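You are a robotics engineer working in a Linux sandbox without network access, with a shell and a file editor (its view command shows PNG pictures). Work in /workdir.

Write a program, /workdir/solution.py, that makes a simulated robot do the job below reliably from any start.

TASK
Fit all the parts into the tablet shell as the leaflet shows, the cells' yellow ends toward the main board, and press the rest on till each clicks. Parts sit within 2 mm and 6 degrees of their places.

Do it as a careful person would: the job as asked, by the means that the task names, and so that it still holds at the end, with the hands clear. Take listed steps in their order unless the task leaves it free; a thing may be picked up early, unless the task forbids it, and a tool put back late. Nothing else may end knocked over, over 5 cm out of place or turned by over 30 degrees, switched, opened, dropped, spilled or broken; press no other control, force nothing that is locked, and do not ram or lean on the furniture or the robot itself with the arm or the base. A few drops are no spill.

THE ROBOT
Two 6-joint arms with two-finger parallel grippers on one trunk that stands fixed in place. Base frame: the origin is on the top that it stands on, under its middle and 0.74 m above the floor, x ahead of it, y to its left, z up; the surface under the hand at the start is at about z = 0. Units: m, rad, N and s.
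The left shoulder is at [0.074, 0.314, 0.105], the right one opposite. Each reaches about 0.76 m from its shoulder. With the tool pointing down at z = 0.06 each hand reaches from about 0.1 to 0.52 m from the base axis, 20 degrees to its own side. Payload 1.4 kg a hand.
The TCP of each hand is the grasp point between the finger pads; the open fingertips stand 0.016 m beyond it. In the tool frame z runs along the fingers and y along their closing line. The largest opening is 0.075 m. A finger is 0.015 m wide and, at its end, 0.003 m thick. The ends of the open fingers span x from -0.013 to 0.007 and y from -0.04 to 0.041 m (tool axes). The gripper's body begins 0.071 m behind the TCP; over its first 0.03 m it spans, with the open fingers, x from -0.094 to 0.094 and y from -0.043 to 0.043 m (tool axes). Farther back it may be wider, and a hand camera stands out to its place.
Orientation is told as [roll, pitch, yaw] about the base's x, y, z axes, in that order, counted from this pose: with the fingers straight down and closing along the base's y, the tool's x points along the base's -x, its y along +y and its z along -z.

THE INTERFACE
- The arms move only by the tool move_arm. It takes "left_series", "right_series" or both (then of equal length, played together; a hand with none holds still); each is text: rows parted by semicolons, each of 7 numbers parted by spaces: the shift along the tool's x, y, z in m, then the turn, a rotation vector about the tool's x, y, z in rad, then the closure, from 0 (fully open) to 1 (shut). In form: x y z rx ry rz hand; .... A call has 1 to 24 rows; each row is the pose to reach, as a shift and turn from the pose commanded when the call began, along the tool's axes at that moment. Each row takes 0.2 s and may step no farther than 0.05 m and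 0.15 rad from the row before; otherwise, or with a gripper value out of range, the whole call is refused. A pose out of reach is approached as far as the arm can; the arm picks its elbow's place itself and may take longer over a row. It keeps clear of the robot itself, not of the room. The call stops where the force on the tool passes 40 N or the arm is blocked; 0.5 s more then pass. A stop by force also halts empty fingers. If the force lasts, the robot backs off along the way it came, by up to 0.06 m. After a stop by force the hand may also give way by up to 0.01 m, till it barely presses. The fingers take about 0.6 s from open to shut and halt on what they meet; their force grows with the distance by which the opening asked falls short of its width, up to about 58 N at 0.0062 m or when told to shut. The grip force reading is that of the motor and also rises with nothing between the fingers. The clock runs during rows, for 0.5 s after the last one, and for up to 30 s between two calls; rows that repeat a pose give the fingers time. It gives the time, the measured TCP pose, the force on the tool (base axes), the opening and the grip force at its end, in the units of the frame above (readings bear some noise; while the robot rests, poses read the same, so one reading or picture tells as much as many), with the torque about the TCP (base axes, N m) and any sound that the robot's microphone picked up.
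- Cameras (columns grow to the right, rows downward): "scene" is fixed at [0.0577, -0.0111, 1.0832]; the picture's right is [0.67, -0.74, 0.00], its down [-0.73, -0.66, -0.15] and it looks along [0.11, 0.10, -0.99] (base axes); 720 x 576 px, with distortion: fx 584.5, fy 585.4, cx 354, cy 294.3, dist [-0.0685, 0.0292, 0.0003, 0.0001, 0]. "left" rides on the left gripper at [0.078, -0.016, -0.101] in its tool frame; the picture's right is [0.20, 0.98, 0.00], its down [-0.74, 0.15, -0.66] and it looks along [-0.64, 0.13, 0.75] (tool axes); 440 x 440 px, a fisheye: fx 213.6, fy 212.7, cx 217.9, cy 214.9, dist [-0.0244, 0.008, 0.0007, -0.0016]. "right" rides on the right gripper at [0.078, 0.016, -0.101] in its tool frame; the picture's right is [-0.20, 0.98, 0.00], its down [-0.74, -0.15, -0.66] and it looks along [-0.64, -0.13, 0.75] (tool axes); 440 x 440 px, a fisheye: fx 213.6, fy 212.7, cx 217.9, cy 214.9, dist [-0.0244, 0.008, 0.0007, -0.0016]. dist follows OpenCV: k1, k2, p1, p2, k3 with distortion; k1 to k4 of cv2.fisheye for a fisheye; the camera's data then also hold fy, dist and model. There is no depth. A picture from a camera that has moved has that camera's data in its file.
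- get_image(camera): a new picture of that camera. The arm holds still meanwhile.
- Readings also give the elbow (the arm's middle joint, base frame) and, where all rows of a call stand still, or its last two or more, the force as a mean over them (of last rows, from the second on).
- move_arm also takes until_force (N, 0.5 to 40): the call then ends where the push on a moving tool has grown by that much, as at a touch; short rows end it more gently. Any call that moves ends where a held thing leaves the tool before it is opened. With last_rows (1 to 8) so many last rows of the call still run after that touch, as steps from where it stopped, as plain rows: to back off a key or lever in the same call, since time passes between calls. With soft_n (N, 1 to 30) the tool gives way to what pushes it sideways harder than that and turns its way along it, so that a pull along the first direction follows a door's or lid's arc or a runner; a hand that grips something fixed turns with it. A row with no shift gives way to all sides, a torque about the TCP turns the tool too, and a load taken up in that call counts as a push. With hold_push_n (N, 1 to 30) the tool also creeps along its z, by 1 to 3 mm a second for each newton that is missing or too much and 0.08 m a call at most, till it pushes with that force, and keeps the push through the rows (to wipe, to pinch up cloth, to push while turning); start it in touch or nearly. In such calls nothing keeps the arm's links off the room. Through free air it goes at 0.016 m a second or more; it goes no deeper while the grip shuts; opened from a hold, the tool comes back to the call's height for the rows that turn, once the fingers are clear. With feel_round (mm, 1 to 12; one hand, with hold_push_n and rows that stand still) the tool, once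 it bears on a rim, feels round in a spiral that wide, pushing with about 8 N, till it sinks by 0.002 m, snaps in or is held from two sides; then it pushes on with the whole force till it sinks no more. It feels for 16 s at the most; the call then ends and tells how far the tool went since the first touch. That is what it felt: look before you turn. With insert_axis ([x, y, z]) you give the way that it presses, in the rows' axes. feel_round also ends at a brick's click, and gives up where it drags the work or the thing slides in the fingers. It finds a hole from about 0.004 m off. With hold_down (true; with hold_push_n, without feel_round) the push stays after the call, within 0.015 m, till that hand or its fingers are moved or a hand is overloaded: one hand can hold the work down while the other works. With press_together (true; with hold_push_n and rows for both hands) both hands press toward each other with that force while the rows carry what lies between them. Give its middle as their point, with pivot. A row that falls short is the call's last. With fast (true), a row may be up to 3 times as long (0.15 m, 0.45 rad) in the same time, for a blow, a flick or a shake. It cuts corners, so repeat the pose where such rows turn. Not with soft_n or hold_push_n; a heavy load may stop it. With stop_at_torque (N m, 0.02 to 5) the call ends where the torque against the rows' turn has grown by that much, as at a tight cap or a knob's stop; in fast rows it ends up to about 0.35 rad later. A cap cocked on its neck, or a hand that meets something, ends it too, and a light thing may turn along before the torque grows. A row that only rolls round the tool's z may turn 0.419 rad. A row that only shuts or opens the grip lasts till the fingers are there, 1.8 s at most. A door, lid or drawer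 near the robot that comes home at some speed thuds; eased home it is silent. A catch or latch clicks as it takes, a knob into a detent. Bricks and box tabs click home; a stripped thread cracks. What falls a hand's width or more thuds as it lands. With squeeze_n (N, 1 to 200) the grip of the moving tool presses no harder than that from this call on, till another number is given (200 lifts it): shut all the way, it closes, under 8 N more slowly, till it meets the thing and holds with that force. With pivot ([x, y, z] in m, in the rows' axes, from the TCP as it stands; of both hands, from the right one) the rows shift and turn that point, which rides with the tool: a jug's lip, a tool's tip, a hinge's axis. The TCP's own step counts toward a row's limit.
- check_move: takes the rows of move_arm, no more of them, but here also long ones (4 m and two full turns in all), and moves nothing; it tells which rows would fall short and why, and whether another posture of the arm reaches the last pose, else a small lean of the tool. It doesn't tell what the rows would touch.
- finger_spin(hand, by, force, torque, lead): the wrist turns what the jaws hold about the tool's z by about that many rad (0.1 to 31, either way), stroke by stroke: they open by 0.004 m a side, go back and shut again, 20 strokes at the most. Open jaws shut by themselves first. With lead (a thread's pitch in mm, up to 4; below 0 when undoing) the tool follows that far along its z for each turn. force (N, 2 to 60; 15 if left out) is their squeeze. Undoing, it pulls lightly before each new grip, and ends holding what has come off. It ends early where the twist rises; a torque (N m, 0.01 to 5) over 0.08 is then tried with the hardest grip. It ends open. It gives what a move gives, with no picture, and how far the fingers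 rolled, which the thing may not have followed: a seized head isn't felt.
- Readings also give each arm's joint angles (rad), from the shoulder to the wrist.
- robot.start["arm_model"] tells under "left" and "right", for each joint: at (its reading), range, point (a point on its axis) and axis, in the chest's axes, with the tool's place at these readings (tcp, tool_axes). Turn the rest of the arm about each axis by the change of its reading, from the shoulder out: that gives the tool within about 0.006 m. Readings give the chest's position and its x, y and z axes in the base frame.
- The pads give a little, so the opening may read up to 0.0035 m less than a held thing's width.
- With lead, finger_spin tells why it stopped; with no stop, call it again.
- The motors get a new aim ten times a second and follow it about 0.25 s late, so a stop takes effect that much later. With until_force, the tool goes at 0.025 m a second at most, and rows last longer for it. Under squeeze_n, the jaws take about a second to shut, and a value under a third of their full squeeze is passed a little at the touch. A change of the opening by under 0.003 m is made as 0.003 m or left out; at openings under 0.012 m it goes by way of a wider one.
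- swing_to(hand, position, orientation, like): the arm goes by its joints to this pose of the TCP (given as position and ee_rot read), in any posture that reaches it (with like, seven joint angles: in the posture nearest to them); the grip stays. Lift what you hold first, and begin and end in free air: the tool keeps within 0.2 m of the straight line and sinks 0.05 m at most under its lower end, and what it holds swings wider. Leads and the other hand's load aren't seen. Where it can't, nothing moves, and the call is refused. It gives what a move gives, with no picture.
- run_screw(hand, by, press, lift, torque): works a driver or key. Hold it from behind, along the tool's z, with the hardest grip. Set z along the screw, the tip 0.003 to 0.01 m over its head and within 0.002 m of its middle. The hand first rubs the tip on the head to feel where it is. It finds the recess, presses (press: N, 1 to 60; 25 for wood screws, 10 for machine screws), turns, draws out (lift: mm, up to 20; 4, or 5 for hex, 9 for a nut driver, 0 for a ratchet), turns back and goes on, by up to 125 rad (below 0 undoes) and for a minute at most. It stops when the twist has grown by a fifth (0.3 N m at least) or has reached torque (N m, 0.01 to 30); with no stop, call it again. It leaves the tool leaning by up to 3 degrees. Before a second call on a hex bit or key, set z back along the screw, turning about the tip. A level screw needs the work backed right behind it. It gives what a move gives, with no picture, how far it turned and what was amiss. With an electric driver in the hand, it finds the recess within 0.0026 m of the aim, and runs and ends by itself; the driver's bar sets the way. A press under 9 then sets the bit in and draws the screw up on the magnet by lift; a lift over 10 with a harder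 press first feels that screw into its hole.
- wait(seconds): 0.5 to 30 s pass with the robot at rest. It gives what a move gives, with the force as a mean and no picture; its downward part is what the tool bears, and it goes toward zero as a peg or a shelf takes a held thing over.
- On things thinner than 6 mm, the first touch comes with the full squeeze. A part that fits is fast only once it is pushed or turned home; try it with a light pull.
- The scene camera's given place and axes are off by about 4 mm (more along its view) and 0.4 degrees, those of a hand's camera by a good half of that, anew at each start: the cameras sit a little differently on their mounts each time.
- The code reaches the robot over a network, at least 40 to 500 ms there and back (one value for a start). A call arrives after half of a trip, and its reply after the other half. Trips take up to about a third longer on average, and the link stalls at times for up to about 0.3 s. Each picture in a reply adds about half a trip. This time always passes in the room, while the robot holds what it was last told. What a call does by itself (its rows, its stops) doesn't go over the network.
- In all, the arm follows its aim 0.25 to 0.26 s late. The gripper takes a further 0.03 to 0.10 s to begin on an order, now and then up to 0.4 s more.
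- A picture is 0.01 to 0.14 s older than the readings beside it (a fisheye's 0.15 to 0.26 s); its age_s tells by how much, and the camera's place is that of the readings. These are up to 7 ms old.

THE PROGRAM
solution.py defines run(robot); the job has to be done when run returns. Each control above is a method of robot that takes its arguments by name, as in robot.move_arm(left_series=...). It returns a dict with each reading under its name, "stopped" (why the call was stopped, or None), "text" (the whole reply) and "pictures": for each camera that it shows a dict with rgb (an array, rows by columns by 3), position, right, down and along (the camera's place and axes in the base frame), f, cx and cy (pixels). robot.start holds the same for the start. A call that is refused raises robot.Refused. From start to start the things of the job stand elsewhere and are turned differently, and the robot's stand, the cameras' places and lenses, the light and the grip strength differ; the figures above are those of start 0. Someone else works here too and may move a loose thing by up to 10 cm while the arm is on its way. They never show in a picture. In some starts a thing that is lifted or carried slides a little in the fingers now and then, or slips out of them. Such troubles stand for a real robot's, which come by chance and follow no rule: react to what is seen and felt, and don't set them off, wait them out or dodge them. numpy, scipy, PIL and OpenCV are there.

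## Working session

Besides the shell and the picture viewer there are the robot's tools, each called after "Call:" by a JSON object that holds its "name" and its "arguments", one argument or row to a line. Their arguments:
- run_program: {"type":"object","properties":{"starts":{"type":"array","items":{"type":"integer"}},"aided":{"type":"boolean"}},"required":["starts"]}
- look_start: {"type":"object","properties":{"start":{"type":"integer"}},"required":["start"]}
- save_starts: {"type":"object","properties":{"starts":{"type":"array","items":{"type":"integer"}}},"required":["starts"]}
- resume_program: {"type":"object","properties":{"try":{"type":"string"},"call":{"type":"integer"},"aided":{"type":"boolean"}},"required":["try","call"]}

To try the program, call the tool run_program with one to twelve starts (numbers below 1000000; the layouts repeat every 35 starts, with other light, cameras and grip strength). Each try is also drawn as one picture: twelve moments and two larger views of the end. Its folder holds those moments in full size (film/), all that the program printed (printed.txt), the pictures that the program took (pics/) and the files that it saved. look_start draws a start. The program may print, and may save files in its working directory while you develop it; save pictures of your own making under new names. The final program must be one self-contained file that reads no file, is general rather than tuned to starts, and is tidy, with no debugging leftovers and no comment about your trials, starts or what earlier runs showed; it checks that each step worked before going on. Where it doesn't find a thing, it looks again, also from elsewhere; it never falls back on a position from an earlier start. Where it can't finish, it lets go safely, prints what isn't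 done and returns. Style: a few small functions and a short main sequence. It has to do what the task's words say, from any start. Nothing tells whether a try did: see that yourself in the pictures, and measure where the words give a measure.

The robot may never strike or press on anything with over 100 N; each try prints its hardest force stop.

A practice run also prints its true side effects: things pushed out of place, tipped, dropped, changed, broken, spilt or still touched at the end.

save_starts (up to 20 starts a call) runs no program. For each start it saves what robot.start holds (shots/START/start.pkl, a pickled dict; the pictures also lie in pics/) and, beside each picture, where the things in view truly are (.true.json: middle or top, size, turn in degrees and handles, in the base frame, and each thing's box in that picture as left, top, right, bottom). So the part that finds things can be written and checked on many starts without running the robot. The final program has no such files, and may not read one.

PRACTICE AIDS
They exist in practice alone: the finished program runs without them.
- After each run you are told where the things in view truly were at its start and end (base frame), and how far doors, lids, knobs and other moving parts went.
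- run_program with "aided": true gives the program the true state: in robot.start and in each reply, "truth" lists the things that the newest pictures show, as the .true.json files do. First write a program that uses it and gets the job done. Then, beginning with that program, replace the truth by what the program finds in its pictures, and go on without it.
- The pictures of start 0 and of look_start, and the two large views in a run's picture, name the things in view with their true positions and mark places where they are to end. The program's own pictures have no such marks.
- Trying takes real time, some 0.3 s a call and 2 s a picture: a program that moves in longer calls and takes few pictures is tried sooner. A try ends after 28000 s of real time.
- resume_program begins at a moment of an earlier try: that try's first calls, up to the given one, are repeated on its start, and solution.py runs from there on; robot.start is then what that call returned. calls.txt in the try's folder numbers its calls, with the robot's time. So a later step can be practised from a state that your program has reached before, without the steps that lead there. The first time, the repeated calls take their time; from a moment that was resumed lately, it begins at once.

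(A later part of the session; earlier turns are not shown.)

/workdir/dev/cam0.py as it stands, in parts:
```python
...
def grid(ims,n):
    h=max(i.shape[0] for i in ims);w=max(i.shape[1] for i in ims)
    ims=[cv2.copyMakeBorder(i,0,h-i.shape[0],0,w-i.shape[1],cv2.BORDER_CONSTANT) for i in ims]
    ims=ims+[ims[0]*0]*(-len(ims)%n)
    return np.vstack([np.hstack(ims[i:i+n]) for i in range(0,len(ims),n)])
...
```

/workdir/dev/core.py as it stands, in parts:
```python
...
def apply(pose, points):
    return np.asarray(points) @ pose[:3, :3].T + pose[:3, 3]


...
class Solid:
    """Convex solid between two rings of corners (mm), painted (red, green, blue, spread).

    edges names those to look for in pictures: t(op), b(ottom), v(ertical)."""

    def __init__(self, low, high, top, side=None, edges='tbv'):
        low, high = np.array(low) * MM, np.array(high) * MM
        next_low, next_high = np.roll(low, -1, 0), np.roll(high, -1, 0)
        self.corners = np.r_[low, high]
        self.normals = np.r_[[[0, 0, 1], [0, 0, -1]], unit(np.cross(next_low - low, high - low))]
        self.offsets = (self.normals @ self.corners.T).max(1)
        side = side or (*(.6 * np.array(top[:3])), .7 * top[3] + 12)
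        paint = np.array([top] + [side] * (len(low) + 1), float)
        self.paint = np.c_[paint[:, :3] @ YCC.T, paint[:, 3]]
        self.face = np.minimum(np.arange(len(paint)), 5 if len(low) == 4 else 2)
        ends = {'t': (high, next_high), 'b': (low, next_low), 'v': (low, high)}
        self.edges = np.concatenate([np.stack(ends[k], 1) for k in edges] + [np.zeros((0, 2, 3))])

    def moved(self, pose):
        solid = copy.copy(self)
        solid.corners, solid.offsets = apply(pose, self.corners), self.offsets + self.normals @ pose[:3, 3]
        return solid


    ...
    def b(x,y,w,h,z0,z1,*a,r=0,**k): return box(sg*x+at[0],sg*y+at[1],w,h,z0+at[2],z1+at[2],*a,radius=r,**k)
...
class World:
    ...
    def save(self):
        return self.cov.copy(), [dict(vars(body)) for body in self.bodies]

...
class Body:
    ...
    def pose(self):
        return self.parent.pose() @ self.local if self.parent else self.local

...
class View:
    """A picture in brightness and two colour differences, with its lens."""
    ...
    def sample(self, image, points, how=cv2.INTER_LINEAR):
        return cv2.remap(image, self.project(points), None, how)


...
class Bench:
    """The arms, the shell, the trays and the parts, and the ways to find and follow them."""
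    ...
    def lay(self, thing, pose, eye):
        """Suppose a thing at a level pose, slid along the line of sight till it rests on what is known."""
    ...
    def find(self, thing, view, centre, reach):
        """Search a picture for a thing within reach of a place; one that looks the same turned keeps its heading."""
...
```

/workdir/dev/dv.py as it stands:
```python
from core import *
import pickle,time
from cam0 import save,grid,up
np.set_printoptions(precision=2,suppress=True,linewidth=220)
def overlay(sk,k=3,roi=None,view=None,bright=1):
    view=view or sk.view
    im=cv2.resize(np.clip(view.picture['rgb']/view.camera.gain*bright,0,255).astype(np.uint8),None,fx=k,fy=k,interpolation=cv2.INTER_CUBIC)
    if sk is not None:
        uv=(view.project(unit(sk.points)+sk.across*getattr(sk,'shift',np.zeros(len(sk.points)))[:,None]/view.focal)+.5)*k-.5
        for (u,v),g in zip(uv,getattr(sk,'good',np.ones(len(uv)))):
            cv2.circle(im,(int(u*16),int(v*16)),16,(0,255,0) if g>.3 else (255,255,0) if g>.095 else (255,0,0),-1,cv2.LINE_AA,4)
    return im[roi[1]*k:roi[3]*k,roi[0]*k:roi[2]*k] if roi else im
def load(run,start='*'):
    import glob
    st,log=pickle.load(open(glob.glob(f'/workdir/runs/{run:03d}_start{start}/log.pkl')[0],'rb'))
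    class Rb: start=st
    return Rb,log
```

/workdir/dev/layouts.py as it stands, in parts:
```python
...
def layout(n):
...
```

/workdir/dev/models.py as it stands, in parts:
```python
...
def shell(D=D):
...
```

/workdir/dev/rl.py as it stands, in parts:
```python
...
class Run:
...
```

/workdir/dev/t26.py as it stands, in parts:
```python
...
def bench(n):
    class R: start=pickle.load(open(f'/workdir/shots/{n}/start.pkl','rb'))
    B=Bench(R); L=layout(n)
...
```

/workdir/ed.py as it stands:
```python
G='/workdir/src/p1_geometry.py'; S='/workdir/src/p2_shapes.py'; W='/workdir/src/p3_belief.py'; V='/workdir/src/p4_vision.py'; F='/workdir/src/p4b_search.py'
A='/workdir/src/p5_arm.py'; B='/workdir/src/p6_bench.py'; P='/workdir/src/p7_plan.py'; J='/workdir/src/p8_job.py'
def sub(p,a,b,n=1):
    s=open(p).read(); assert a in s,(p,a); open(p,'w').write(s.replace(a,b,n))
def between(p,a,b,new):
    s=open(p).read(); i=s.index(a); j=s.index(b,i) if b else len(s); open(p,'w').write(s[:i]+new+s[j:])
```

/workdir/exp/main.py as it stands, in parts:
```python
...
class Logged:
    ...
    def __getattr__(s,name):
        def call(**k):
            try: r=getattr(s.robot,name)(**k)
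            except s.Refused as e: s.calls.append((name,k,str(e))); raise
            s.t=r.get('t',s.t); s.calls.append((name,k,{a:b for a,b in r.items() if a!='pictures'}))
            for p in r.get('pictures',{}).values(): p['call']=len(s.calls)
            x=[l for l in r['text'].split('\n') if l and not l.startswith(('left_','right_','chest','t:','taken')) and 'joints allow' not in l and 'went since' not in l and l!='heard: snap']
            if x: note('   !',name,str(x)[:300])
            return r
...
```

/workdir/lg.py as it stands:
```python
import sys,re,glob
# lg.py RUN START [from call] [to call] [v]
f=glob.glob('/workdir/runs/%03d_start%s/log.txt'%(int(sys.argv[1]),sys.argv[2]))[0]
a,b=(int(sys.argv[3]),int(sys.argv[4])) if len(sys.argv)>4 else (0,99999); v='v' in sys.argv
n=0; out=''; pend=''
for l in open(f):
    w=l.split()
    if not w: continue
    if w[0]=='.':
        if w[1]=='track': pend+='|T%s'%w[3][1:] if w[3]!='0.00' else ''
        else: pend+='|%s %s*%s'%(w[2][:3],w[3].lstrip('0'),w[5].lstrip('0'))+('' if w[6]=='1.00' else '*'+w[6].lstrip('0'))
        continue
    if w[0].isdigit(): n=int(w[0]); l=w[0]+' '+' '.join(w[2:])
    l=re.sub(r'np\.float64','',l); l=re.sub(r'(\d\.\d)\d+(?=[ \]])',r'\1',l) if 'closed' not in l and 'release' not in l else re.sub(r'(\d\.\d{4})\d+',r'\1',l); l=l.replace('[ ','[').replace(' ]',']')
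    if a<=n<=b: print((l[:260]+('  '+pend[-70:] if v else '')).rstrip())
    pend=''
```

Call:
{"name": "run_program", "arguments": {
  "starts": [71,78],
  "aided": true
}}

```text
start 71: the program ran to its end; ended at 747 s after 676 calls; force stops 6, the hardest at 40 N; side effects: none; picture: runs/017_start71/film.png
truly, at the start (base frame, m): battery cell middle [0.285, 0.42, 0.006], turned -137.0 degrees; battery cell middle [0.139, -0.042, 0.002], turned 135.0 degrees; main board middle [0.17, -0.222, 0.002], turned -104.0 degrees; short ribbon middle [0.262, -0.29, 0.013], turned -88.0 degrees; short ribbon middle [0.264, -0.334, 0.013], turned -88.0 degrees; speaker box middle [0.32, 0.311, 0.015], turned -90.0 degrees; speaker box middle [0.32, 0.267, 0.015], turned -90.0 degrees; speaker box middle [0.32, 0.223, 0.015], turned -90.0 degrees; speaker box middle [0.32, 0.179, 0.015], turned -90.0 degrees; large camera middle [0.25, 0.245, 0.015], turned -90.0 degrees; small camera middle [0.25, 0.195, 0.015], turned -90.0 degrees; vibration motor middle [0.25, 0.295, 0.014], turned -90.0 degrees; charging board middle [0.259, -0.224, 0.014], turned 92.0 degrees; long ribbon middle [0.399, -0.332, 0.013], turned -88.0 degrees; long shield can middle [0.329, -0.274, 0.013], turned -88.0 degrees; short shield can middle [0.327, -0.214, 0.013], turned -88.0 degrees
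truly, at the end (base frame, m): battery cell middle [0.301, 0.03, 0.02], turned -90.0 degrees; battery cell middle [0.301, -0.05, 0.02], turned -90.0 degrees; main board middle [0.363, -0.01, 0.021], turned -90.0 degrees; short ribbon middle [0.261, -0.29, 0.013], turned -88.0 degrees; short ribbon middle [0.263, -0.334, 0.013], turned -88.0 degrees; speaker box middle [0.316, 0.317, 0.015], turned -87.0 degrees; speaker box middle [0.318, 0.274, 0.015], turned -87.0 degrees; speaker box middle [0.32, 0.23, 0.015], turned -87.0 degrees; speaker box middle [0.322, 0.186, 0.015], turned -87.0 degrees; large camera middle [0.249, 0.248, 0.015], turned -87.0 degrees; small camera middle [0.251, 0.198, 0.015], turned -87.0 degrees; vibration motor middle [0.246, 0.298, 0.014], turned -87.0 degrees; charging board middle [0.248, -0.01, 0.02], turned -90.0 degrees; long ribbon middle [0.398, -0.332, 0.013], turned -88.0 degrees; long shield can middle [0.369, 0.014, 0.023], turned -89.0 degrees; short shield can middle [0.369, -0.032, 0.024], turned -90.0 degrees
Not done: shortcan does not stay in its seat

start 78: the program ran to its end; ended at 244 s after 270 calls; force stops 0; side effects: none; picture: runs/017_start78/film.png
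truly, at the start (base frame, m): battery cell middle [0.306, 0.221, 0.006], turned -41.0 degrees; battery cell middle [0.098, 0.093, 0.002], turned -120.0 degrees; main board middle [0.297, -0.656, 0.002], turned 53.0 degrees; short ribbon middle [0.235, -0.47, 0.013], turned -90.0 degrees; short ribbon middle [0.235, -0.514, 0.013], turned -90.0 degrees; speaker box middle [0.319, 0.1, 0.015], turned -93.0 degrees; speaker box middle [0.316, 0.056, 0.015], turned -93.0 degrees; speaker box middle [0.314, 0.012, 0.015], turned -93.0 degrees; speaker box middle [0.311, -0.032, 0.015], turned -93.0 degrees; large camera middle [0.245, 0.038, 0.015], turned -93.0 degrees; small camera middle [0.242, -0.012, 0.015], turned -93.0 degrees; vibration motor middle [0.248, 0.088, 0.014], turned -93.0 degrees; charging board middle [0.235, -0.404, 0.014], turned 90.0 degrees; long ribbon middle [0.37, -0.517, 0.013], turned -90.0 degrees; long shield can middle [0.303, -0.456, 0.013], turned -90.0 degrees; short shield can middle [0.303, -0.396, 0.013], turned -90.0 degrees
truly, at the end (base frame, m): battery cell middle [0.306, 0.221, 0.006], turned -41.0 degrees; battery cell middle [0.098, 0.093, 0.002], turned -120.0 degrees; main board middle [0.219, -0.682, 0.002], turned 52.0 degrees; short ribbon middle [0.235, -0.47, 0.013], turned -90.0 degrees; short ribbon middle [0.235, -0.514, 0.013], turned -90.0 degrees; speaker box middle [0.319, 0.1, 0.015], turned -93.0 degrees; speaker box middle [0.316, 0.056, 0.015], turned -93.0 degrees; speaker box middle [0.314, 0.012, 0.015], turned -93.0 degrees; speaker box middle [0.311, -0.032, 0.015], turned -93.0 degrees; large camera middle [0.245, 0.038, 0.015], turned -93.0 degrees; small camera middle [0.242, -0.012,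 0.015], turned -93.0 degrees; vibration motor middle [0.248, 0.088, 0.014], turned -93.0 degrees; charging board middle [0.235, -0.404, 0.014], turned 90.0 degrees; long ribbon middle [0.37, -0.517, 0.013], turned -90.0 degrees; long shield can middle [0.303, -0.456, 0.013], turned -90.0 degrees; short shield can middle [0.303, -0.396, 0.013], turned -90.0 degrees
Not done: board does not stay in its seat
```

```bash
cd /workdir; python3 lg.py 17 78 0 75 v | cut -c1-250; echo; python3 lg.py 17 71 | grep -v "miss\|closed\|in hand" | cut -c1-200 | head -90
```

```text
7 found shell score 0.9 [319.0 -248.1 0.0] -95.71999000869087  he .96*.97|she .96*.97|she .96*.97|she .96*.97|she .96*.97|she .96*.97
8 scene [315.7 -226.1 0.0] -89.94828706304642  |T.65
10 found trayL score 0.8 [329.5 20.3 -0.1] -93.36280319715233  ra .86*.97|tra .13*.98|tra .86*.97|tra .08*.98|tra .87*.97|tra .11*.98
10 found trayR score 0.8 [314.9 -463.7 -0.1] -90.05024295749749  .87*1.00|tra .26*.99|tra .87*1.00|tra .26*.99|tra .87*1.00|tra .26*.99
12 found cell score 0.7 [99.4 88.8 0.5] -119.17615364344384  96|cel .86*.90|cel .34*.53|cel .68*.19|cel .51*.00*.00|cel .48*.00*.00
14 found board score 0.8 [300.5 -659.2 -0.4] 53.086154299748614  9*1.00|boa .23*.31*.00|boa .28*.10*.00|boa .10*.00*.00|boa .46*.00*.00
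15 found cell score 0.8 [311.0 220.6 0.1] -41.34447919402886  93|cel .55*.00*.00|cel .78*.02|cel .78*.00*.19|cel .62*.04|cel .70*.07
15 PART board 0
15 plan 2.6 right [0. 0. -0. 0. 0. 0.] ((0.0), (0.0)) [0. 48. 19.3]
16 ! check_move ['every row is in reach']
17 ! check_move ['every row is in reach']
22 miss [4.9 -3.6 2.4 1.1 -10.7 -8.0] 0.00  |T.84|boa .94*.89|T.62|boa .03*.00
24 miss [1.3 -2.1 1.4 -2.1 -7.1 1.] 0.00  |T.56|boa .00*.00
26 miss [-0.0 1.7 0.9 3.4 -11.6 -0.9] 0.00  |T.60|boa .00*.00
28 miss [-0.7 1.8 0.7 -2.1 -5.6 -0.5] 0.00  |T.62|boa .00*.00
30 miss [-0.5 -0.8 1.2 -3.9 -5.3 3.3] 0.00  |T.55|boa .03*.00
32 miss [0.7 2.2 -0.9 -0.1 -5.8 3.2] 0.00  |T.56|boa .03*.01
34 miss [1.9 -1.9 -1.2 4.5 -7.5 7.1] 0.00  |T.54|boa .00*.01
36 miss [1.5 -1.5 0.7 2.1 -5.3 5.5] 0.00  |T.52|boa .03*.00
37 closed 0.0 [1.53 0. 0.75] plan z -0.6 [-0.3 -0.4 -0.1]
39 PART board 1
39 plan 1.5 right [0. 0. -0. 0. 0. 3.1] ((2.0), (0.0)) [0. 48. 19.3]
40 ! check_move ['every row is in reach']
41 ! check_move ['every row is in reach']
42 ! move_arm ['the right forearm leant on something, up to 11 N', 'stops so far: 1', 'stopped in row 21 (right hand): the arm was blocked; the commanded pose is now the measured one']
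43 ! swing_to ['stops so far: 1']
45 ! move_arm ['stops so far: 1']  |T.89|boa .05*.00*.00|boa .49*.09|boa .43*.10
46 found board score 0.9 [226.0 -686.0 -2.3] 52.3762884675802  01*.50|boa .75*.00*.00|boa .13*.01*.00|boa .16*.01*.48|boa .08*.01*.00
46 PART board 2
46 plan 2.7 right [0. 0. -0. 0. 0. 3.1] ((2.0), (0.0)) [0. 48. 19.3]
47 ! check_move ['every row is in reach']
48 ! check_move ['every row is in reach']
49 ! move_arm ['the right forearm leant on something, up to 41 N', 'hardest press of base, trunk or arm so far: 38 N', 'stops so far: 2', 'stopped in row 18 (right hand): the arm was blocked (forearm on something outside); the commanded pose is now t
50 sync refused it found no way there; nothing moved
52 ! move_arm ['the right forearm leant on something, up to 4 N', 'hardest press of base, trunk or arm so far: 38 N', 'stops so far: 2']  |T.92|boa .89*.98
53 ! move_arm ['the right forearm leant on something, up to 38 N', 'hardest press of base, trunk or arm so far: 38 N', 'stops so far: 3', 'stopped in row 4 (right hand): the arm was blocked (forearm on something outside); the commanded pose is now th
54 ! swing_to ['the right forearm leant on something, up to 5 N', 'hardest press of base, trunk or arm so far: 38 N', 'stops so far: 3']
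55 ! move_arm ['hardest press of base, trunk or arm so far: 38 N', 'stops so far: 3']
56 ! move_arm ['hardest press of base, trunk or arm so far: 38 N', 'stops so far: 3']
56 PART board 3
56 plan 3.8 right [0.0 -0. -0. 0. 0. 3.1] ((2.0), (-0.4)) [0. 48. 19.3]
57 ! check_move ['every row is in reach']
58 ! check_move ['right hand would fall short: row 10, 11, 12 (row 10: joint 6 at its end (1 is at the shoulder); short by 0.0 m and 2.6 rad; another posture of the arm reaches the last pose)']
58 plan 3.9 right [-0.0 0. -0. 0. 0. 3.1] ((2.0), (0.4)) [0. 48. 19.3]
59 ! check_move ['every row is in reach']
60 ! check_move ['right hand would fall short: row 11, 12, 13, 14 (row 11: joint 6 at its end (1 is at the shoulder); short by 0.0 m and 3.0 rad; another posture of the arm reaches the last pose)']
60 plan 4.3 right [0.0 -0. -0. 0.1 -0. 3.1] ((2.0), (-0.4)) [0. 48. 19.3]
61 ! check_move ['every row is in reach']
62 ! check_move ['right hand would fall short: row 10, 11, 12 (row 10: joint 6 at its end (1 is at the shoulder); short by 0.0 m and 2.6 rad; another posture of the arm reaches the last pose)']
62 plan 4.3 right [0.0 0. -0. 0. 0. 0.] ((0.0), (0.4)) [0. 48. 19.3]
63 ! check_move ['every row is in reach']
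64 ! check_move ['every row is in reach']
65 ! move_arm ['hardest press of base, trunk or arm so far: 38 N', 'stops so far: 3']
66 ! move_arm ['hardest press of base, trunk or arm so far: 38 N', 'stops so far: 3']
68 ! move_arm ['hardest press of base, trunk or arm so far: 38 N', 'stops so far: 3']  |T.70|boa .93*.89
69 ! move_arm ['hardest press of base, trunk or arm so far: 38 N', 'stops so far: 3']
70 miss [-1.5 0.8 1.9 -1.1 2.1 2.0] 0.90  |T.67|boa .91*.98
71 ! move_arm ['hardest press of base, trunk or arm so far: 38 N', 'stops so far: 3']
72 miss [-1.0 -1.6 -2.2 1.0 -5.0 -1.7] 0.87  |T.57|boa .91*.95
73 ! move_arm ['hardest press of base, trunk or arm so far: 38 N', 'stops so far: 3']
74 miss [-0.3 -0.6 0.3 -1.2 -1.2 0.2] 0.89  |T.59|boa .93*.96
75 ! move_arm ['hardest press of base, trunk or arm so far: 38 N', 'stops so far: 3']

7 found shell score 0.9 [319.4 -15.6 0.0] -88.0692290332921
8 scene [318.7 -9.7 0.0] -89.72821701937109
10 found trayR score 0.7 [351.4 -264.7 -0.3] -87.4879083036084
10 found cell score 0.6 [147.6 -39.5 0.0] 135.23629593373659
13 found trayL score 0.9 [336.5 250.2 -0.0] -89.34620904979371
13 found cell score 0.7 [284.0 426.2 2.4] -135.74125054915157
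13 found board score 0.4 [547.5 450.9 1.2] 7.432374816118552
13 PART board 0
13 plan 4.9 left [-0.0 0. -0. 0. -0.3 0.] ((0.0), (-0.4)) [0. 48. 19.3]
14 ! check_move ['every row is in reach']
15 ! check_move ['every row is in reach']
16 late [0.0 -0.0 -0. -0.0 0. -0.]
19 late [-0. 0.0 -0.0 -0.1 -0.0 -0.0]
22 late [0. 0.0 0. -0.1 0. -0.]
25 late [0. -0.0 -0.0 -0.1 -0. 0.0]
28 late [0. 0. 0. -0.1 -0. 0.]
31 late [-0. -0.0 0.0 -0.1 0. 0.]
61 found board score 0.9 [169.2 -214.3 -0.3] -102.8012771687362
61 PART board 1
61 plan 5.0 right [-0.0 0. 0. 0.1 -0. 3.1] ((2.0), (0.4)) [0. 48. 19.3]
63 ! check_move ['every row is in reach']
64 ! check_move ['every row is in reach']
73 ! move_arm ['stopped in row 4 (right hand): the held thing left the tool; the commanded pose is now the measured one']
76 PART board 2
76 plan 3.4 right [0. 0. -0. 0. 0. 3.1] ((2.0), (0.0)) [0. 48. 19.3]
77 ! check_move ['every row is in reach']
78 ! check_move ['every row is in reach']
91 ! move_arm ['stopped in row 4 (right hand): the held thing left the tool; the commanded pose is now the measured one']
94 PART board 3
94 plan 4.8 left [0. 0. 0. 0. -0.3 0.] ((0.0), (0.0)) [0. 48. 19.3]
96 ! check_move ['left hand would fall short: row 12, 13, 14 (row 12: the arm would meet the other arm; short by 0.0 m and 0.0 rad; no clear posture reaches the last pose from here)']
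96 plan 5.0 left [-0.0 0. -0. 0. -0.2 0.] ((0.0), (-0.4)) [0. 48. 19.3]
97 ! check_move ['left hand would fall short: row 13, 14 (row 13: the arm would meet the other arm; short by 0.0 m and 0.0 rad; no clear posture reaches the last pose from here; it does with the tool 
97 plan 5.4 right [0. 0. -0. 0. 0. 3.1] ((2.0), (0.0)) [0. 48. 19.3]
98 ! check_move ['every row is in reach']
99 ! check_move ['every row is in reach']
112 ! move_arm ['stopped in row 4 (right hand): the held thing left the tool; the commanded pose is now the measured one']
115 PART board 4
115 plan 6.0 left [-0.0 0. 0. 0. -0.3 0.] ((0.0), (-0.4)) [0. 48. 19.3]
117 ! check_move ['left hand would fall short: row 13, 14 (row 13: the arm would meet the other arm; short by 0.0 m and 0.0 rad; no clear posture reaches the last pose from here; it does with the tool
117 plan 6.1 left [0. 0. 0. 0. -0.4 0.] ((0.0), (0.0)) [0. 48. 19.3]
118 ! check_move ['left hand would fall short: row 12, 13, 14 (row 12: the arm would meet the other arm; short by 0.0 m and 0.0 rad; no clear posture reaches the last pose from here)']
118 plan 6.3 right [-0.0 0. -0. 0.1 -0. 3.1] ((2.0), (0.4)) [0. 48. 19.3]
119 ! check_move ['every row is in reach']
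120 ! check_move ['every row is in reach']
133 ! move_arm ['stopped in row 4 (right hand): the held thing left the tool; the commanded pose is now the measured one']
136 PART board 5
136 plan 6.8 right [0.0 -0. -0. 0. 0. 3.1] ((2.0), (-0.4)) [0. 48. 19.3]
137 ! check_move ['every row is in reach']
138 ! check_move ['every row is in reach']
157 PART board 6
157 plan 7.1 right [0. 0. -0. 0. 0. 3.1] ((2.0), (0.0)) [0. 48. 19.3]
158 ! check_move ['every row is in reach']
159 ! check_move ['every row is in reach']
184 drop [-0.1 -0.1 2.8 0.7 -1.5 1.2]
187 laid [-0.3 -0.0 0.7 -2.5 1. 1.4]
188 ! check_move ['every row is in reach']
194 press (0, 0) 13 [0.3 1.6 10.] []
195 press (0, 0) 22 [-1.6 -0.7 18.1] ['snap']
199 DONE board [-0.0 0.1 -0.0 -0.1 -0.4 0.6]
199 PART charger 0
199 plan 2.5 right [0. 0. -0. 0. 0. 3.1] ((2.0), (0.0)) [0. -67. 18.]
200 ! check_move ['every row is in reach']
201 ! check_move ['every row is in reach']
220 drop [0.0 0.4 6.9 4.6 3.2 0.8]
223 laid [-0.5 -0.0 0.9 4.1 -1.2 3.0]
224 ! check_move ['every row is in reach']
230 press (-9, 0) 13 [0. 2.2 10.6] []
231 press (-9, 0) 22 [-1.9 -0.4 20.] []
232 press (-9, 0) 30 [-3. -2.3 27.3] ['snap']
236 DONE charger [0. 0.0 -0.0 0.0 0.1 1.9]
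236 PART cell 0
236 plan 1.7 left [0. 0. 0. 0. 0. 1.5] ((1.0), (0.0)) [-40. -14. 18.]
238 ! check_move ['every row is in reach']
239 ! check_move ['every row is in reach']
270 drop [0.3 -0.1 3.6 -0.6 0.2 -1.9]
273 laid [-0.0 -0.2 0.4 -1.7 -2.1 -3.1]
274 DONE cell [-0.0 -0.1 0. 0.3 0.0 -0.8]
274 PART cell 0
274 plan 1.5 left [0. 0. 0. 0. 0. 1.5] ((1.0), (0.0)) [40. -14. 18.]
275 ! check_move ['every row is in reach']
276 ! check_move ['every row is in reach']
313 drop [-0.3 -0.2 3.0 0.1 2.7 -1.3]
316 laid [0.0 -0.3 0.4 -5.2 -1.9 -5.1]
317 DONE cell [0. -0.0 -0.0 -0.0 0.0 -3.4]
317 PART longcan 0
317 plan 2.1 right [0. 0. -0. 0.1 -0. 3.1] ((2.0), (0.0)) [-24. 54. 22.]
319 ! check_move ['every row is in reach']
320 ! check_move ['every row is in reach']
337 shifted [1.2 -0.2 -0.7 -22.6 -27.5 -2.5]
```

```bash
cd /workdir; python3 - <<'E'
from ed import *
sub('/workdir/exp/main.py',"and l!='heard: snap']","and l!='heard: snap' and not l.startswith(('every row','stops so far','hardest press'))]")
E
python3 lg.py 17 71 13 184 v | grep -v "every row\|short:" | cut -c1-170 | head -75; python3 lg.py 17 71 317 999 | grep -v "every row\|stops so far: .'\]\|stops so far: ., the hardest at .. N'\]"| cut -c1-200 | head -90
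```

```text
13 found trayL score 0.9 [336.5 250.2 -0.0] -89.34620904979371  06|T.87|tra .95*1.00|tra .06*.00|tra .94*1.00|tra .18*.00|tra .94*1.00
13 found cell score 0.7 [284.0 426.2 2.4] -135.74125054915157  83*.91|cel .60*.43|cel .69*.06|cel .69*.23|cel .43*.00*.45|cel .56*.00
13 found board score 0.4 [547.5 450.9 1.2] 7.432374816118552  33*.01*.91|boa .56*.82|boa .24*.09*.82|boa .31*.12*.78|boa .60*.00*.00
13 PART board 0
13 plan 4.9 left [-0.0 0. -0. 0. -0.3 0.] ((0.0), (-0.4)) [0. 48. 19.3]
16 late [0.0 -0.0 -0. -0.0 0. -0.]
19 late [-0. 0.0 -0.0 -0.1 -0.0 -0.0]  |boa .16*.51|boa .28*.59|boa .19*.30*.82
22 late [0. 0.0 0. -0.1 0. -0.]  12*.04|boa .34*.02*.76|boa .15*.02*.97|boa .32*.66*.85|boa .38*.24*.90
25 late [0. -0.0 -0.0 -0.1 -0. 0.0]  oa .23*.01|boa .45*.42|boa .30*.00|boa .57*.08|boa .23*.03|boa .18*.06
28 late [0. 0. 0. -0.1 -0. 0.]  31*.30|boa .20*.01|boa .49*.47|boa .55*.41|boa .39*.01*.52|boa .26*.70
31 late [-0. -0.0 0.0 -0.1 0. 0.]  00*.93|boa .32*.00|boa .04*.02|boa .29*.00|boa .30*.00|boa .15*.15*.66
61 found board score 0.9 [169.2 -214.3 -0.3] -102.8012771687362  23*.05*.14|boa .20*.08*.31|boa .54*.25|boa .28*.06*.77|boa .17*.06*.00
61 PART board 1
61 plan 5.0 right [-0.0 0. 0. 0.1 -0. 3.1] ((2.0), (0.4)) [0. 48. 19.3]
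69 miss [1.2 0.7 0.0 -1.1 5.1 2.4] 0.88  |T.77|boa .93*.97|T.72|boa .90*.97
71 miss [-0.3 0.8 -0.7 -5.0 -1.5 -1.5] 0.88  |T.75|boa .92*.95
72 closed 0.0314 [0.25 -0. -0.72] plan z 0.5 [-0.4 -0.1 3.1]
73 ! move_arm ['stopped in row 4 (right hand): the held thing left the tool; the commanded pose is now the measured one']
76 PART board 2
76 plan 3.4 right [0. 0. -0. 0. 0. 3.1] ((2.0), (0.0)) [0. 48. 19.3]
83 miss [0.7 -0.7 0.6 6.1 4.8 -1.8] 0.85  |T.69|boa .92*.98|T.69|boa .86*.99
85 miss [0.5 -0.4 -1.6 -0.1 1.3 -1.5] 0.80  |T.75|boa .81*.98
87 miss [0.5 -0.4 -1.5 -1.5 1.8 -1.2] 0.81  |T.71|boa .82*.99
89 miss [0.5 -0.4 -1.5 -0.7 2.8 -1.0] 0.82  |T.74|boa .85*.97
90 closed 0.0314 [-0.57 0. -1.58] plan z -0.9 [-1. 0.6 4.6]
91 ! move_arm ['stopped in row 4 (right hand): the held thing left the tool; the commanded pose is now the measured one']
94 PART board 3
94 plan 4.8 left [0. 0. 0. 0. -0.3 0.] ((0.0), (0.0)) [0. 48. 19.3]
96 plan 5.0 left [-0.0 0. -0. 0. -0.2 0.] ((0.0), (-0.4)) [0. 48. 19.3]
97 plan 5.4 right [0. 0. -0. 0. 0. 3.1] ((2.0), (0.0)) [0. 48. 19.3]
104 miss [-0.1 0.2 0.2 3.3 -3.6 4.0] 0.86  |T.72|boa .92*.97|T.76|boa .88*.98
106 miss [0.6 0.2 -1.6 0.4 0.3 5.3] 0.81  |T.75|boa .84*.97
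108 miss [0.6 0.3 -1.6 -1.4 1.4 2.3] 0.80  |T.75|boa .82*.98
110 miss [0.6 0.3 -1.6 -1.3 1.7 2.7] 0.81  |T.73|boa .82*.98
111 closed 0.0314 [-0.64 0. -1.67] plan z -1.0 [0.2 0.7 5.2]
112 ! move_arm ['stopped in row 4 (right hand): the held thing left the tool; the commanded pose is now the measured one']
115 PART board 4
115 plan 6.0 left [-0.0 0. 0. 0. -0.3 0.] ((0.0), (-0.4)) [0. 48. 19.3]
117 plan 6.1 left [0. 0. 0. 0. -0.4 0.] ((0.0), (0.0)) [0. 48. 19.3]
118 plan 6.3 right [-0.0 0. -0. 0.1 -0. 3.1] ((2.0), (0.4)) [0. 48. 19.3]
125 miss [0.2 -0.1 0.6 -1.3 -2.8 -3.0] 0.89  |T.60|boa .92*.96|T.79|boa .92*.97
127 miss [0.1 -0.8 -1.6 -0.5 1.6 -3.0] 0.87  |T.78|boa .91*.95
129 miss [0.1 -0.7 -1.6 3.2 3.9 -2.8] 0.87  |T.78|boa .90*.96
131 miss [0.0 -0.8 -1.6 5.6 1.5 -2.8] 0.88  |T.79|boa .93*.95
132 closed 0.0314 [-0.24 0. -1.65] plan z -0.5 [0.1 0.3 4.6]
133 ! move_arm ['stopped in row 4 (right hand): the held thing left the tool; the commanded pose is now the measured one']
136 PART board 5
136 plan 6.8 right [0.0 -0. -0. 0. 0. 3.1] ((2.0), (-0.4)) [0. 48. 19.3]
143 miss [-0.0 0.2 -0.0 -8.3 -1.8 -2.7] 0.81  |T.56|boa .92*.96|T.71|boa .81*.99
145 miss [3.0 -4.1 -3.0 18.6 20.1 -8.3] 0.77  |T.71|boa .77*1.00*.99
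147 miss [3. -4.1 -2.8 19.2 18.0 -10.6] 0.78  |T.75|boa .79*.99
149 miss [2.9 -4.1 -2.8 19.3 16.7 -11.2] 0.77  |T.75|boa .77*.99
151 miss [2.9 -4.1 -2.8 19.5 16.4 -11.4] 0.74  |T.70|boa .74*1.00
153 miss [2.9 -4.1 -2.8 19.8 16.4 -11.4] 0.78  |T.75|boa .78*.99
155 miss [2.9 -4.1 -2.8 20.1 16.5 -11.4] 0.75  |T.75|boa .75*1.00
157 PART board 6
157 plan 7.1 right [0. 0. -0. 0. 0. 3.1] ((2.0), (0.0)) [0. 48. 19.3]
164 miss [0.8 1.5 -0.2 -5.5 2.3 0.2] 0.85  |T.55|boa .92*.98|T.75|boa .86*.98
166 miss [1.3 -0.2 0.9 -1.4 10.0 2.6] 0.82  |T.71|boa .82*.99
168 miss [-0.4 -0.6 -1.6 2.3 -7.1 -1.3] 0.79  |T.74|boa .80*.98
170 miss [-0.5 -0.6 -1.5 4.3 -5.3 -2.2] 0.79  |T.75|boa .80*.98
172 miss [-0.5 -0.6 -1.5 4.3 -4.5 -1.7] 0.80  |T.73|boa .82*.97
173 closed 0.0314 [0.5 -0. -1.55] plan z -0.9 [-0.4 0.6 4.7]
176 in hand [-0.47 -0.13 -0.58 -8.72 22.33 -3135.87] release 0.0033 0.70  |T.97|boa .79*.89*.96|boa .80*.89*.96|boa .79*.89*.96
178 miss [0.1 0.1 -2.0 -4.7 -5.8 0.7] 0.70  |T.94|boa .79*.88*.96|boa .80*.88*.94|boa .80*.88*.94
180 miss [-0.2 0.2 -2.2 -2.4 -5.1 1.5] 0.71  |T.96|boa .80*.89*.90|boa .80*.89*.90|boa .80*.89*.90
182 miss [-0.2 -0.0 -2.4 0.2 -0.6 1.7] 0.71  |T.96|boa .79*.90*.90|boa .79*.90*.90|boa .80*.90*.90
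184 miss [-0.1 -0.1 -0.4 0.7 -1.5 1.2] 0.71  |T.95|boa .79*.90*.93|boa .80*.90*.93|boa .80*.90*.93
184 drop [-0.1 -0.1 2.8 0.7 -1.5 1.2]
317 DONE cell [0. -0.0 -0.0 -0.0 0.0 -3.4]
317 PART longcan 0
317 plan 2.1 right [0. 0. -0. 0.1 -0. 3.1] ((2.0), (0.0)) [-24. 54. 22.]
325 miss [1.2 -0.1 -0.8 0.7 -5.3 2.3] 0.34
327 miss [0.8 0.7 1.0 -4.6 -5.5 -0.3] 0.56
328 closed 0.0155 [-0.78 0. 1.13] plan z -2.2 [0.6 -1. 0.5]
331 in hand [1.35 0.2 3.26 187.63 -0.38 3134.42] release 0.0052 0.60
333 miss [0.5 -1.1 -3.8 -9. -18.8 -1.3] 0.68
335 miss [-0.8 -0.8 -2.1 -9.5 -0.1 5.7] 0.52
337 shifted [1.2 -0.2 -0.7 -22.6 -27.5 -2.5]
337 miss [0.2 -0.1 -1.3 -25.5 -23.3 -4.2] 0.52
339 miss [0.7 -0.4 -0.4 5.8 3.5 -3.4] 0.48
341 miss [0.8 -0.5 -0.1 6.2 1.5 -2.1] 0.56
343 miss [-0.6 0.3 -1.7 5.0 -4.5 -6.3] 0.52
345 miss [-1.5 -0.8 -0.3 7.4 8.8 3.0] 0.32
347 miss [-0.0 -0.1 0.8 11.6 5.0 -3.2] 0.36
347 drop [-0.0 -0.1 6.1 11.6 5.0 -3.2]
350 laid [0.0 -0. 1.1 2.8 -0.7 -10.7]
356 miss [-0.0 -0.1 -1.5 -0.7 0.7 0.8] 0.30
357 press (0, 0) 13 [1.5 0.8 8.9] []
358 press (0, 0) 22 [-1.8 -0.5 16.8] ['snap']
362 DONE longcan [0.0 -0.1 -0.0 0.0 -0.1 1.5]
362 PART shortcan 0
362 plan 1.4 right [0. 0. -0. 0. 0. 3.1] ((2.0), (0.0)) [22. 54. 22.]
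369 miss [0.6 0.0 1.6 -3.5 -7.7 3.6] 0.50
371 miss [1.8 0.5 0.6 -3.8 -8.0 5.6] 0.39
372 closed 0.0155 [-1.89 0. 0.67] plan z -2.5 [-0.8 -0.1 1.5]
375 in hand [2.55 -0.25 3.49 -19.51 1. -3140.04] release 0.0048 0.55
377 miss [-0.3 -0.6 -0.2 -4.5 -7.8 2.6] 0.19
379 shifted [-0.2 -0.0 0.6 -21.3 1.4 4.2]
379 miss [-0.3 -0.6 0.0 -22.3 -0.5 6.0] 0.38
381 miss [0.9 0.6 -0.2 -19.5 -28.6 3.9] 0.05
383 miss [-0.1 -0.4 0.3 -32.2 4.3 12.7] 0.27
383 drop [-0.1 -0.4 5.1 -32.2 4.3 12.7]
390 late [-0. -0.0 0.0 -0.1 -0. -0.0]
392 found shortcan score 0.5 [495.2 97.2 7.1] -90.3706610199762
392 PART shortcan 1
392 plan 5.2 left [0. 0. -0. 0.3 -0.3 1.5] ((1.0), (0.0)) [22. 54. 22.]
399 miss [0.9 2.4 1.4 -7.3 20.8 -11.6] 0.67
401 miss [1.2 2.9 2.2 -1.0 19.0 5.1] 0.44
403 miss [-0.9 1.3 -1.1 -15.5 13.4 -12.9] 0.48
405 miss [-2.0 -1.9 -2.1 18.4 16.7 0.6] 0.67
407 miss [1.7 2.2 3.9 -13.8 -13.3 -6.8] 0.72
409 miss [-5.8 1.5 1.7 7.4 -7.0 -5.1] 0.67
411 miss [-1.4 1.6 0.0 13.6 11.2 8.5] 0.70
412 closed 0.0 [-0. -1.32 -0.49] plan z -1.5 [0.5 -1. 0.1]
414 PART shortcan 2
414 plan 6.7 left [0. 0. -0. 0.3 -0.3 1.5] ((1.0), (0.0)) [22. 54. 22.]
418 shifted [-28.1 13.5 7.3 45.1 182.1 -8.5]
418 plan 7.0 left [0. 0. -0. 0.3 -0.3 1.5] ((1.0), (0.0)) [22. 54. 22.]
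425 miss [0.5 -1.7 0.6 9.7 35.9 0.3] 0.56
427 miss [3.0 1.8 0.3 -2.0 29.5 3.8] 0.59
429 miss [-2.1 0.2 0.0 0.6 14.1 2.2] 0.52
431 miss [-0.7 -0.0 0.2 -3.3 19.2 -0.7] 0.52
433 miss [-1.5 0.8 -0.2 -1.3 3.2 8.9] 0.52
434 closed 0.0 [-0. -1.31 -0.84] plan z -1.5 [-0.3 0.5 0.9]
436 PART shortcan 3
436 plan 6.9 left [0. 0. -0. 0.2 -0.2 1.5] ((1.0), (0.0)) [22. 54. 22.]
443 miss [-0.9 -1.1 -0.5 4.6 20.4 -1.4] 0.79
445 miss [1.4 1.3 -0.6 -12. 29.8 1.9] 0.44
446 closed 0.0 [0. 1.52 -0.11] plan z -1.7 [0.6 -0.5 -0.5]
448 PART shortcan 4
448 plan 6.8 left [0. 0. -0. 0. 0. 0.] ((0.0), (0.0)) [22. 54. 22.]
453 late [0.0 -0.0 0.0 -0.1 0. -0.0]
456 late [0. -0.0 0.0 -0.1 0. -0.0]
459 late [-0.0 -0. 0.0 -0.1 0.0 0.0]
462 late [0.0 -0.0 0.0 -0.1 0.0 0.]
465 late [0. -0.0 0.0 -0.1 -0. 0.]
490 found shortcan score 0.7 [590.8 485.0 2.4] -90.63272174468703
490 PART shortcan 5
490 plan 10.7 left [0. 0. 0. 0.3 -0.3 1.5] ((1.0), (0.0)) [22. 54. 22.]
493 late [0.0 -0. 0. 0.0 -0.0 -0.]
495 plan 8.0 left [0. 0. 0. 0.2 -0.2 1.5] ((1.0), (0.0)) [22. 54. 22.]
498 ! move_arm ['stops so far: 1', 'stopped in row 2 (left hand): the arm was blocked (hand on something outside); the commanded pose is now the measured one']
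501 late [-0. -0.0 0.0 -0.1 -0. -0.]
504 late [-0. -0. -0. -0.1 -0.0 -0.0]
507 late [-0. 0.0 0.0 -0.1 -0. 0.]
510 late [-0. -0.0 0.0 -0.2 0. 0.]
513 late [-0. 0.0 0.0 -0.1 -0.0 0.]
515 found shortcan score 0.4 [490.3 85.8 -0.7] -87.91163476772726
515 PART shortcan 6
515 plan 15.7 left [0. 0. 0. 0.3 -0.3 1.5] ((1.0), (0.0)) [22. 54. 22.]
522 miss [-3.5 -1.8 -1.1 -8.9 -49.3 7.8] 0.44
524 miss [-1.9 -0.6 -8.9 1.0 -27.2 0.0] 0.44
526 miss [1.4 0.2 -7.1 6.3 -8.3 2.3] 0.44
528 miss [0.5 -0.1 -7.0 1.2 -1.0 4.6] 0.32
530 miss [-1.6 -1.1 -4.7 0.2 -3.6 2.3] 0.32
532 miss [-3.9 -2.6 -2.8 29.2 -14.4 9.2] 0.40
534 miss [1.5 2.3 -1.3 -4.3 14.6 0.8] 0.28
536 miss [-1.2 2.0 0.3 6.0 -9.5 -1.3] 0.48
```

View /workdir/runs/017_start78/film.png

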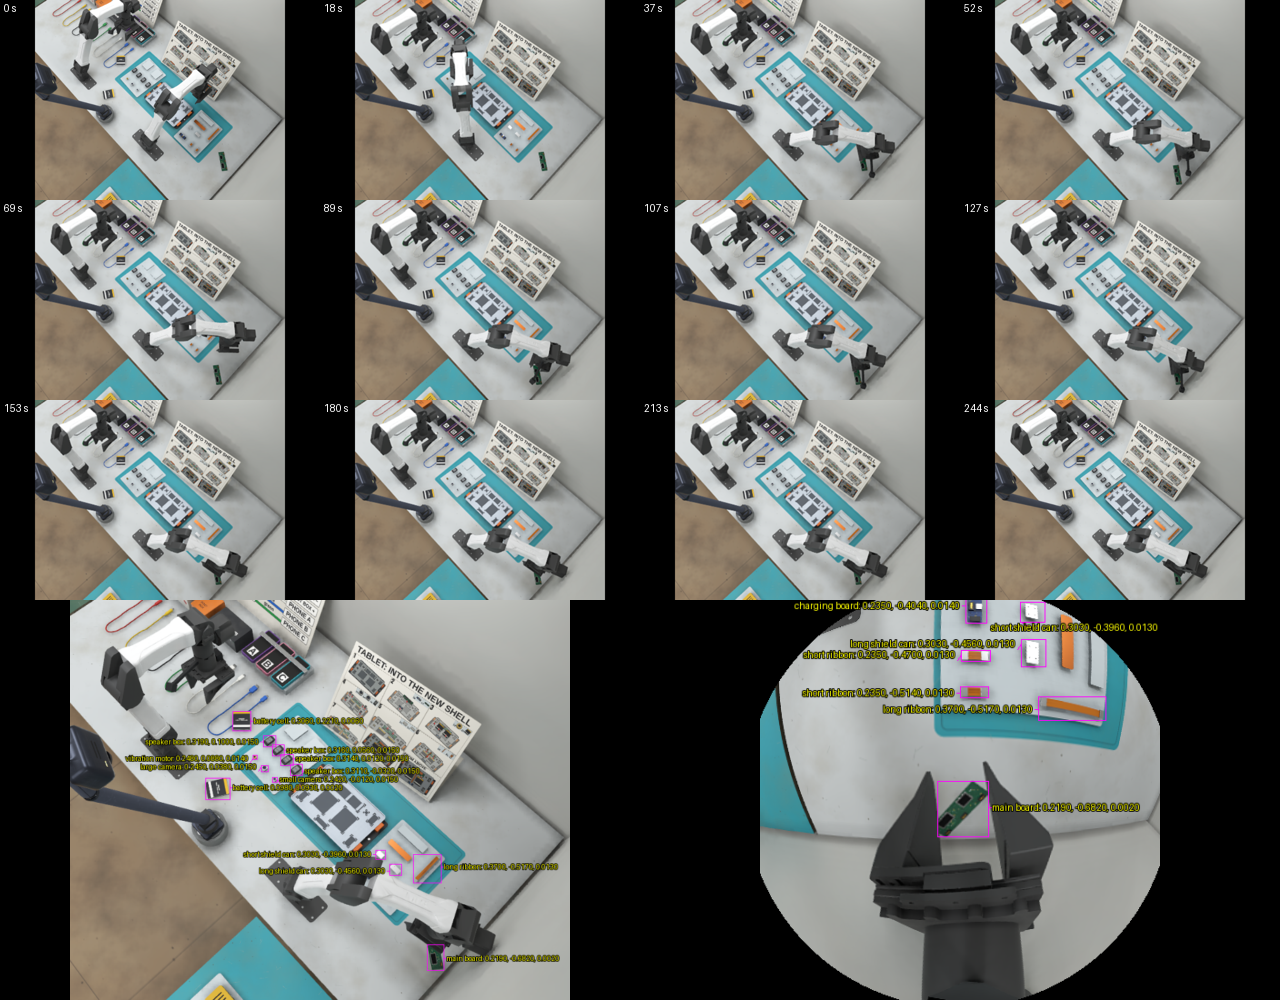

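```bash
cd /workdir/dev; cat > t44.py <<'E'
from layouts import *
import core
core.note=lambda *a:0; core.record=lambda *a:0
ims=[]
for n in (1,5,8,20):
    class R: start=pickle.load(open(f'/workdir/shots/{n}/start.pkl','rb'))
    B=Bench(R); v=View(R.start['pictures']['scene'],B.camera)
    if not B.find(B.shell,v,np.array([.28,-.2]),.5): B.lay(B.shell,layout(n)['shell'],None)
    X,Y=np.meshgrid(np.arange(-.7,.7,.002),np.arange(.42,-.4,-.002))
    P=apply(inv(B.camera.pose())@B.shell.pose(),np.stack([X,Y,0*X],-1)); im=v.sample(v.picture['rgb'],P).copy()
    for x in np.arange(-.6,.7,.1):
        for y in np.arange(-.3,.5,.1): cv2.drawMarker(im,(int(round((x+.7)/.002)),int(round((.42-y)/.002))),(255,0,0) if abs(x)>.01 and abs(y)>.01 else (0,0,255),0,6)
    ims.append(im)
save('a',grid(ims,2))
E
rm -f ../v/a.png; python3 t44.py; python3 - <<'E'
from rl import *
R=Run(17,71)
for c in (72,73,74,90,91,92,111,112,173,174):
    n,k,r=R.calls[c-1]; b=[t for t in r.get('truth',[]) if t['name']=='main board']
    print(c,n,r['t'],r['right_position'],r['right_contact_force'],r['right_grip_width'],r['right_grasp_force'],b and (b[0]['centre'],b[0]['yaw'],b[0]['tilt']))
E
```

```text
72 move_arm 108.2 [0.1801, -0.2111, 0.0176] [-0.4, -0.1, 3.1] 0.0314 15.6 ([0.17, -0.222, 0.002], -104.0, 0)
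73 move_arm 110.7 [0.1795, -0.2125, 0.0458] [-0.1, -0.1, -0.6] 0.0 0.1 ([0.167, -0.223, 0.002], -103.0, 0)
74 swing_to 111.5 [0.1795, -0.2125, 0.0458] [0.4, 0.1, -0.2] 0.0 0.0 ([0.167, -0.223, 0.002], -103.0, 0)
90 move_arm 124.6 [0.1724, -0.2318, 0.0183] [-1.0, 0.6, 4.6] 0.0314 14.6 ([0.167, -0.223, 0.002], -103.0, 0)
91 move_arm 126.0 [0.1724, -0.2318, 0.0478] [-0.1, -1.1, -0.2] 0.0172 0.0 ([0.166, -0.224, 0.002], -104.0, 0)
92 swing_to 126.8 [0.1727, -0.2323, 0.0478] [1.4, 0.5, 0.4] 0.0 10.1 ([0.166, -0.224, 0.002], -104.0, 0)
111 move_arm 148.9 [0.1713, -0.2327, 0.0182] [0.2, 0.7, 5.2] 0.0314 14.3 ([0.166, -0.224, 0.002], -103.0, 0)
112 move_arm 150.3 [0.1715, -0.233, 0.048] [0.0, -1.3, -1.3] 0.0165 0.0 ([0.165, -0.226, 0.002], -103.0, 0)
173 move_arm 206.3 [0.1681, -0.2351, 0.0182] [-0.4, 0.6, 4.7] 0.0314 15.7 ([0.162, -0.226, 0.002], -102.0, 0)
174 move_arm 207.7 [0.168, -0.2359, 0.0524] [-0.4, -0.6, -0.7] 0.0314 15.4 ([0.162, -0.226, 0.035], -102.0, 1)
```

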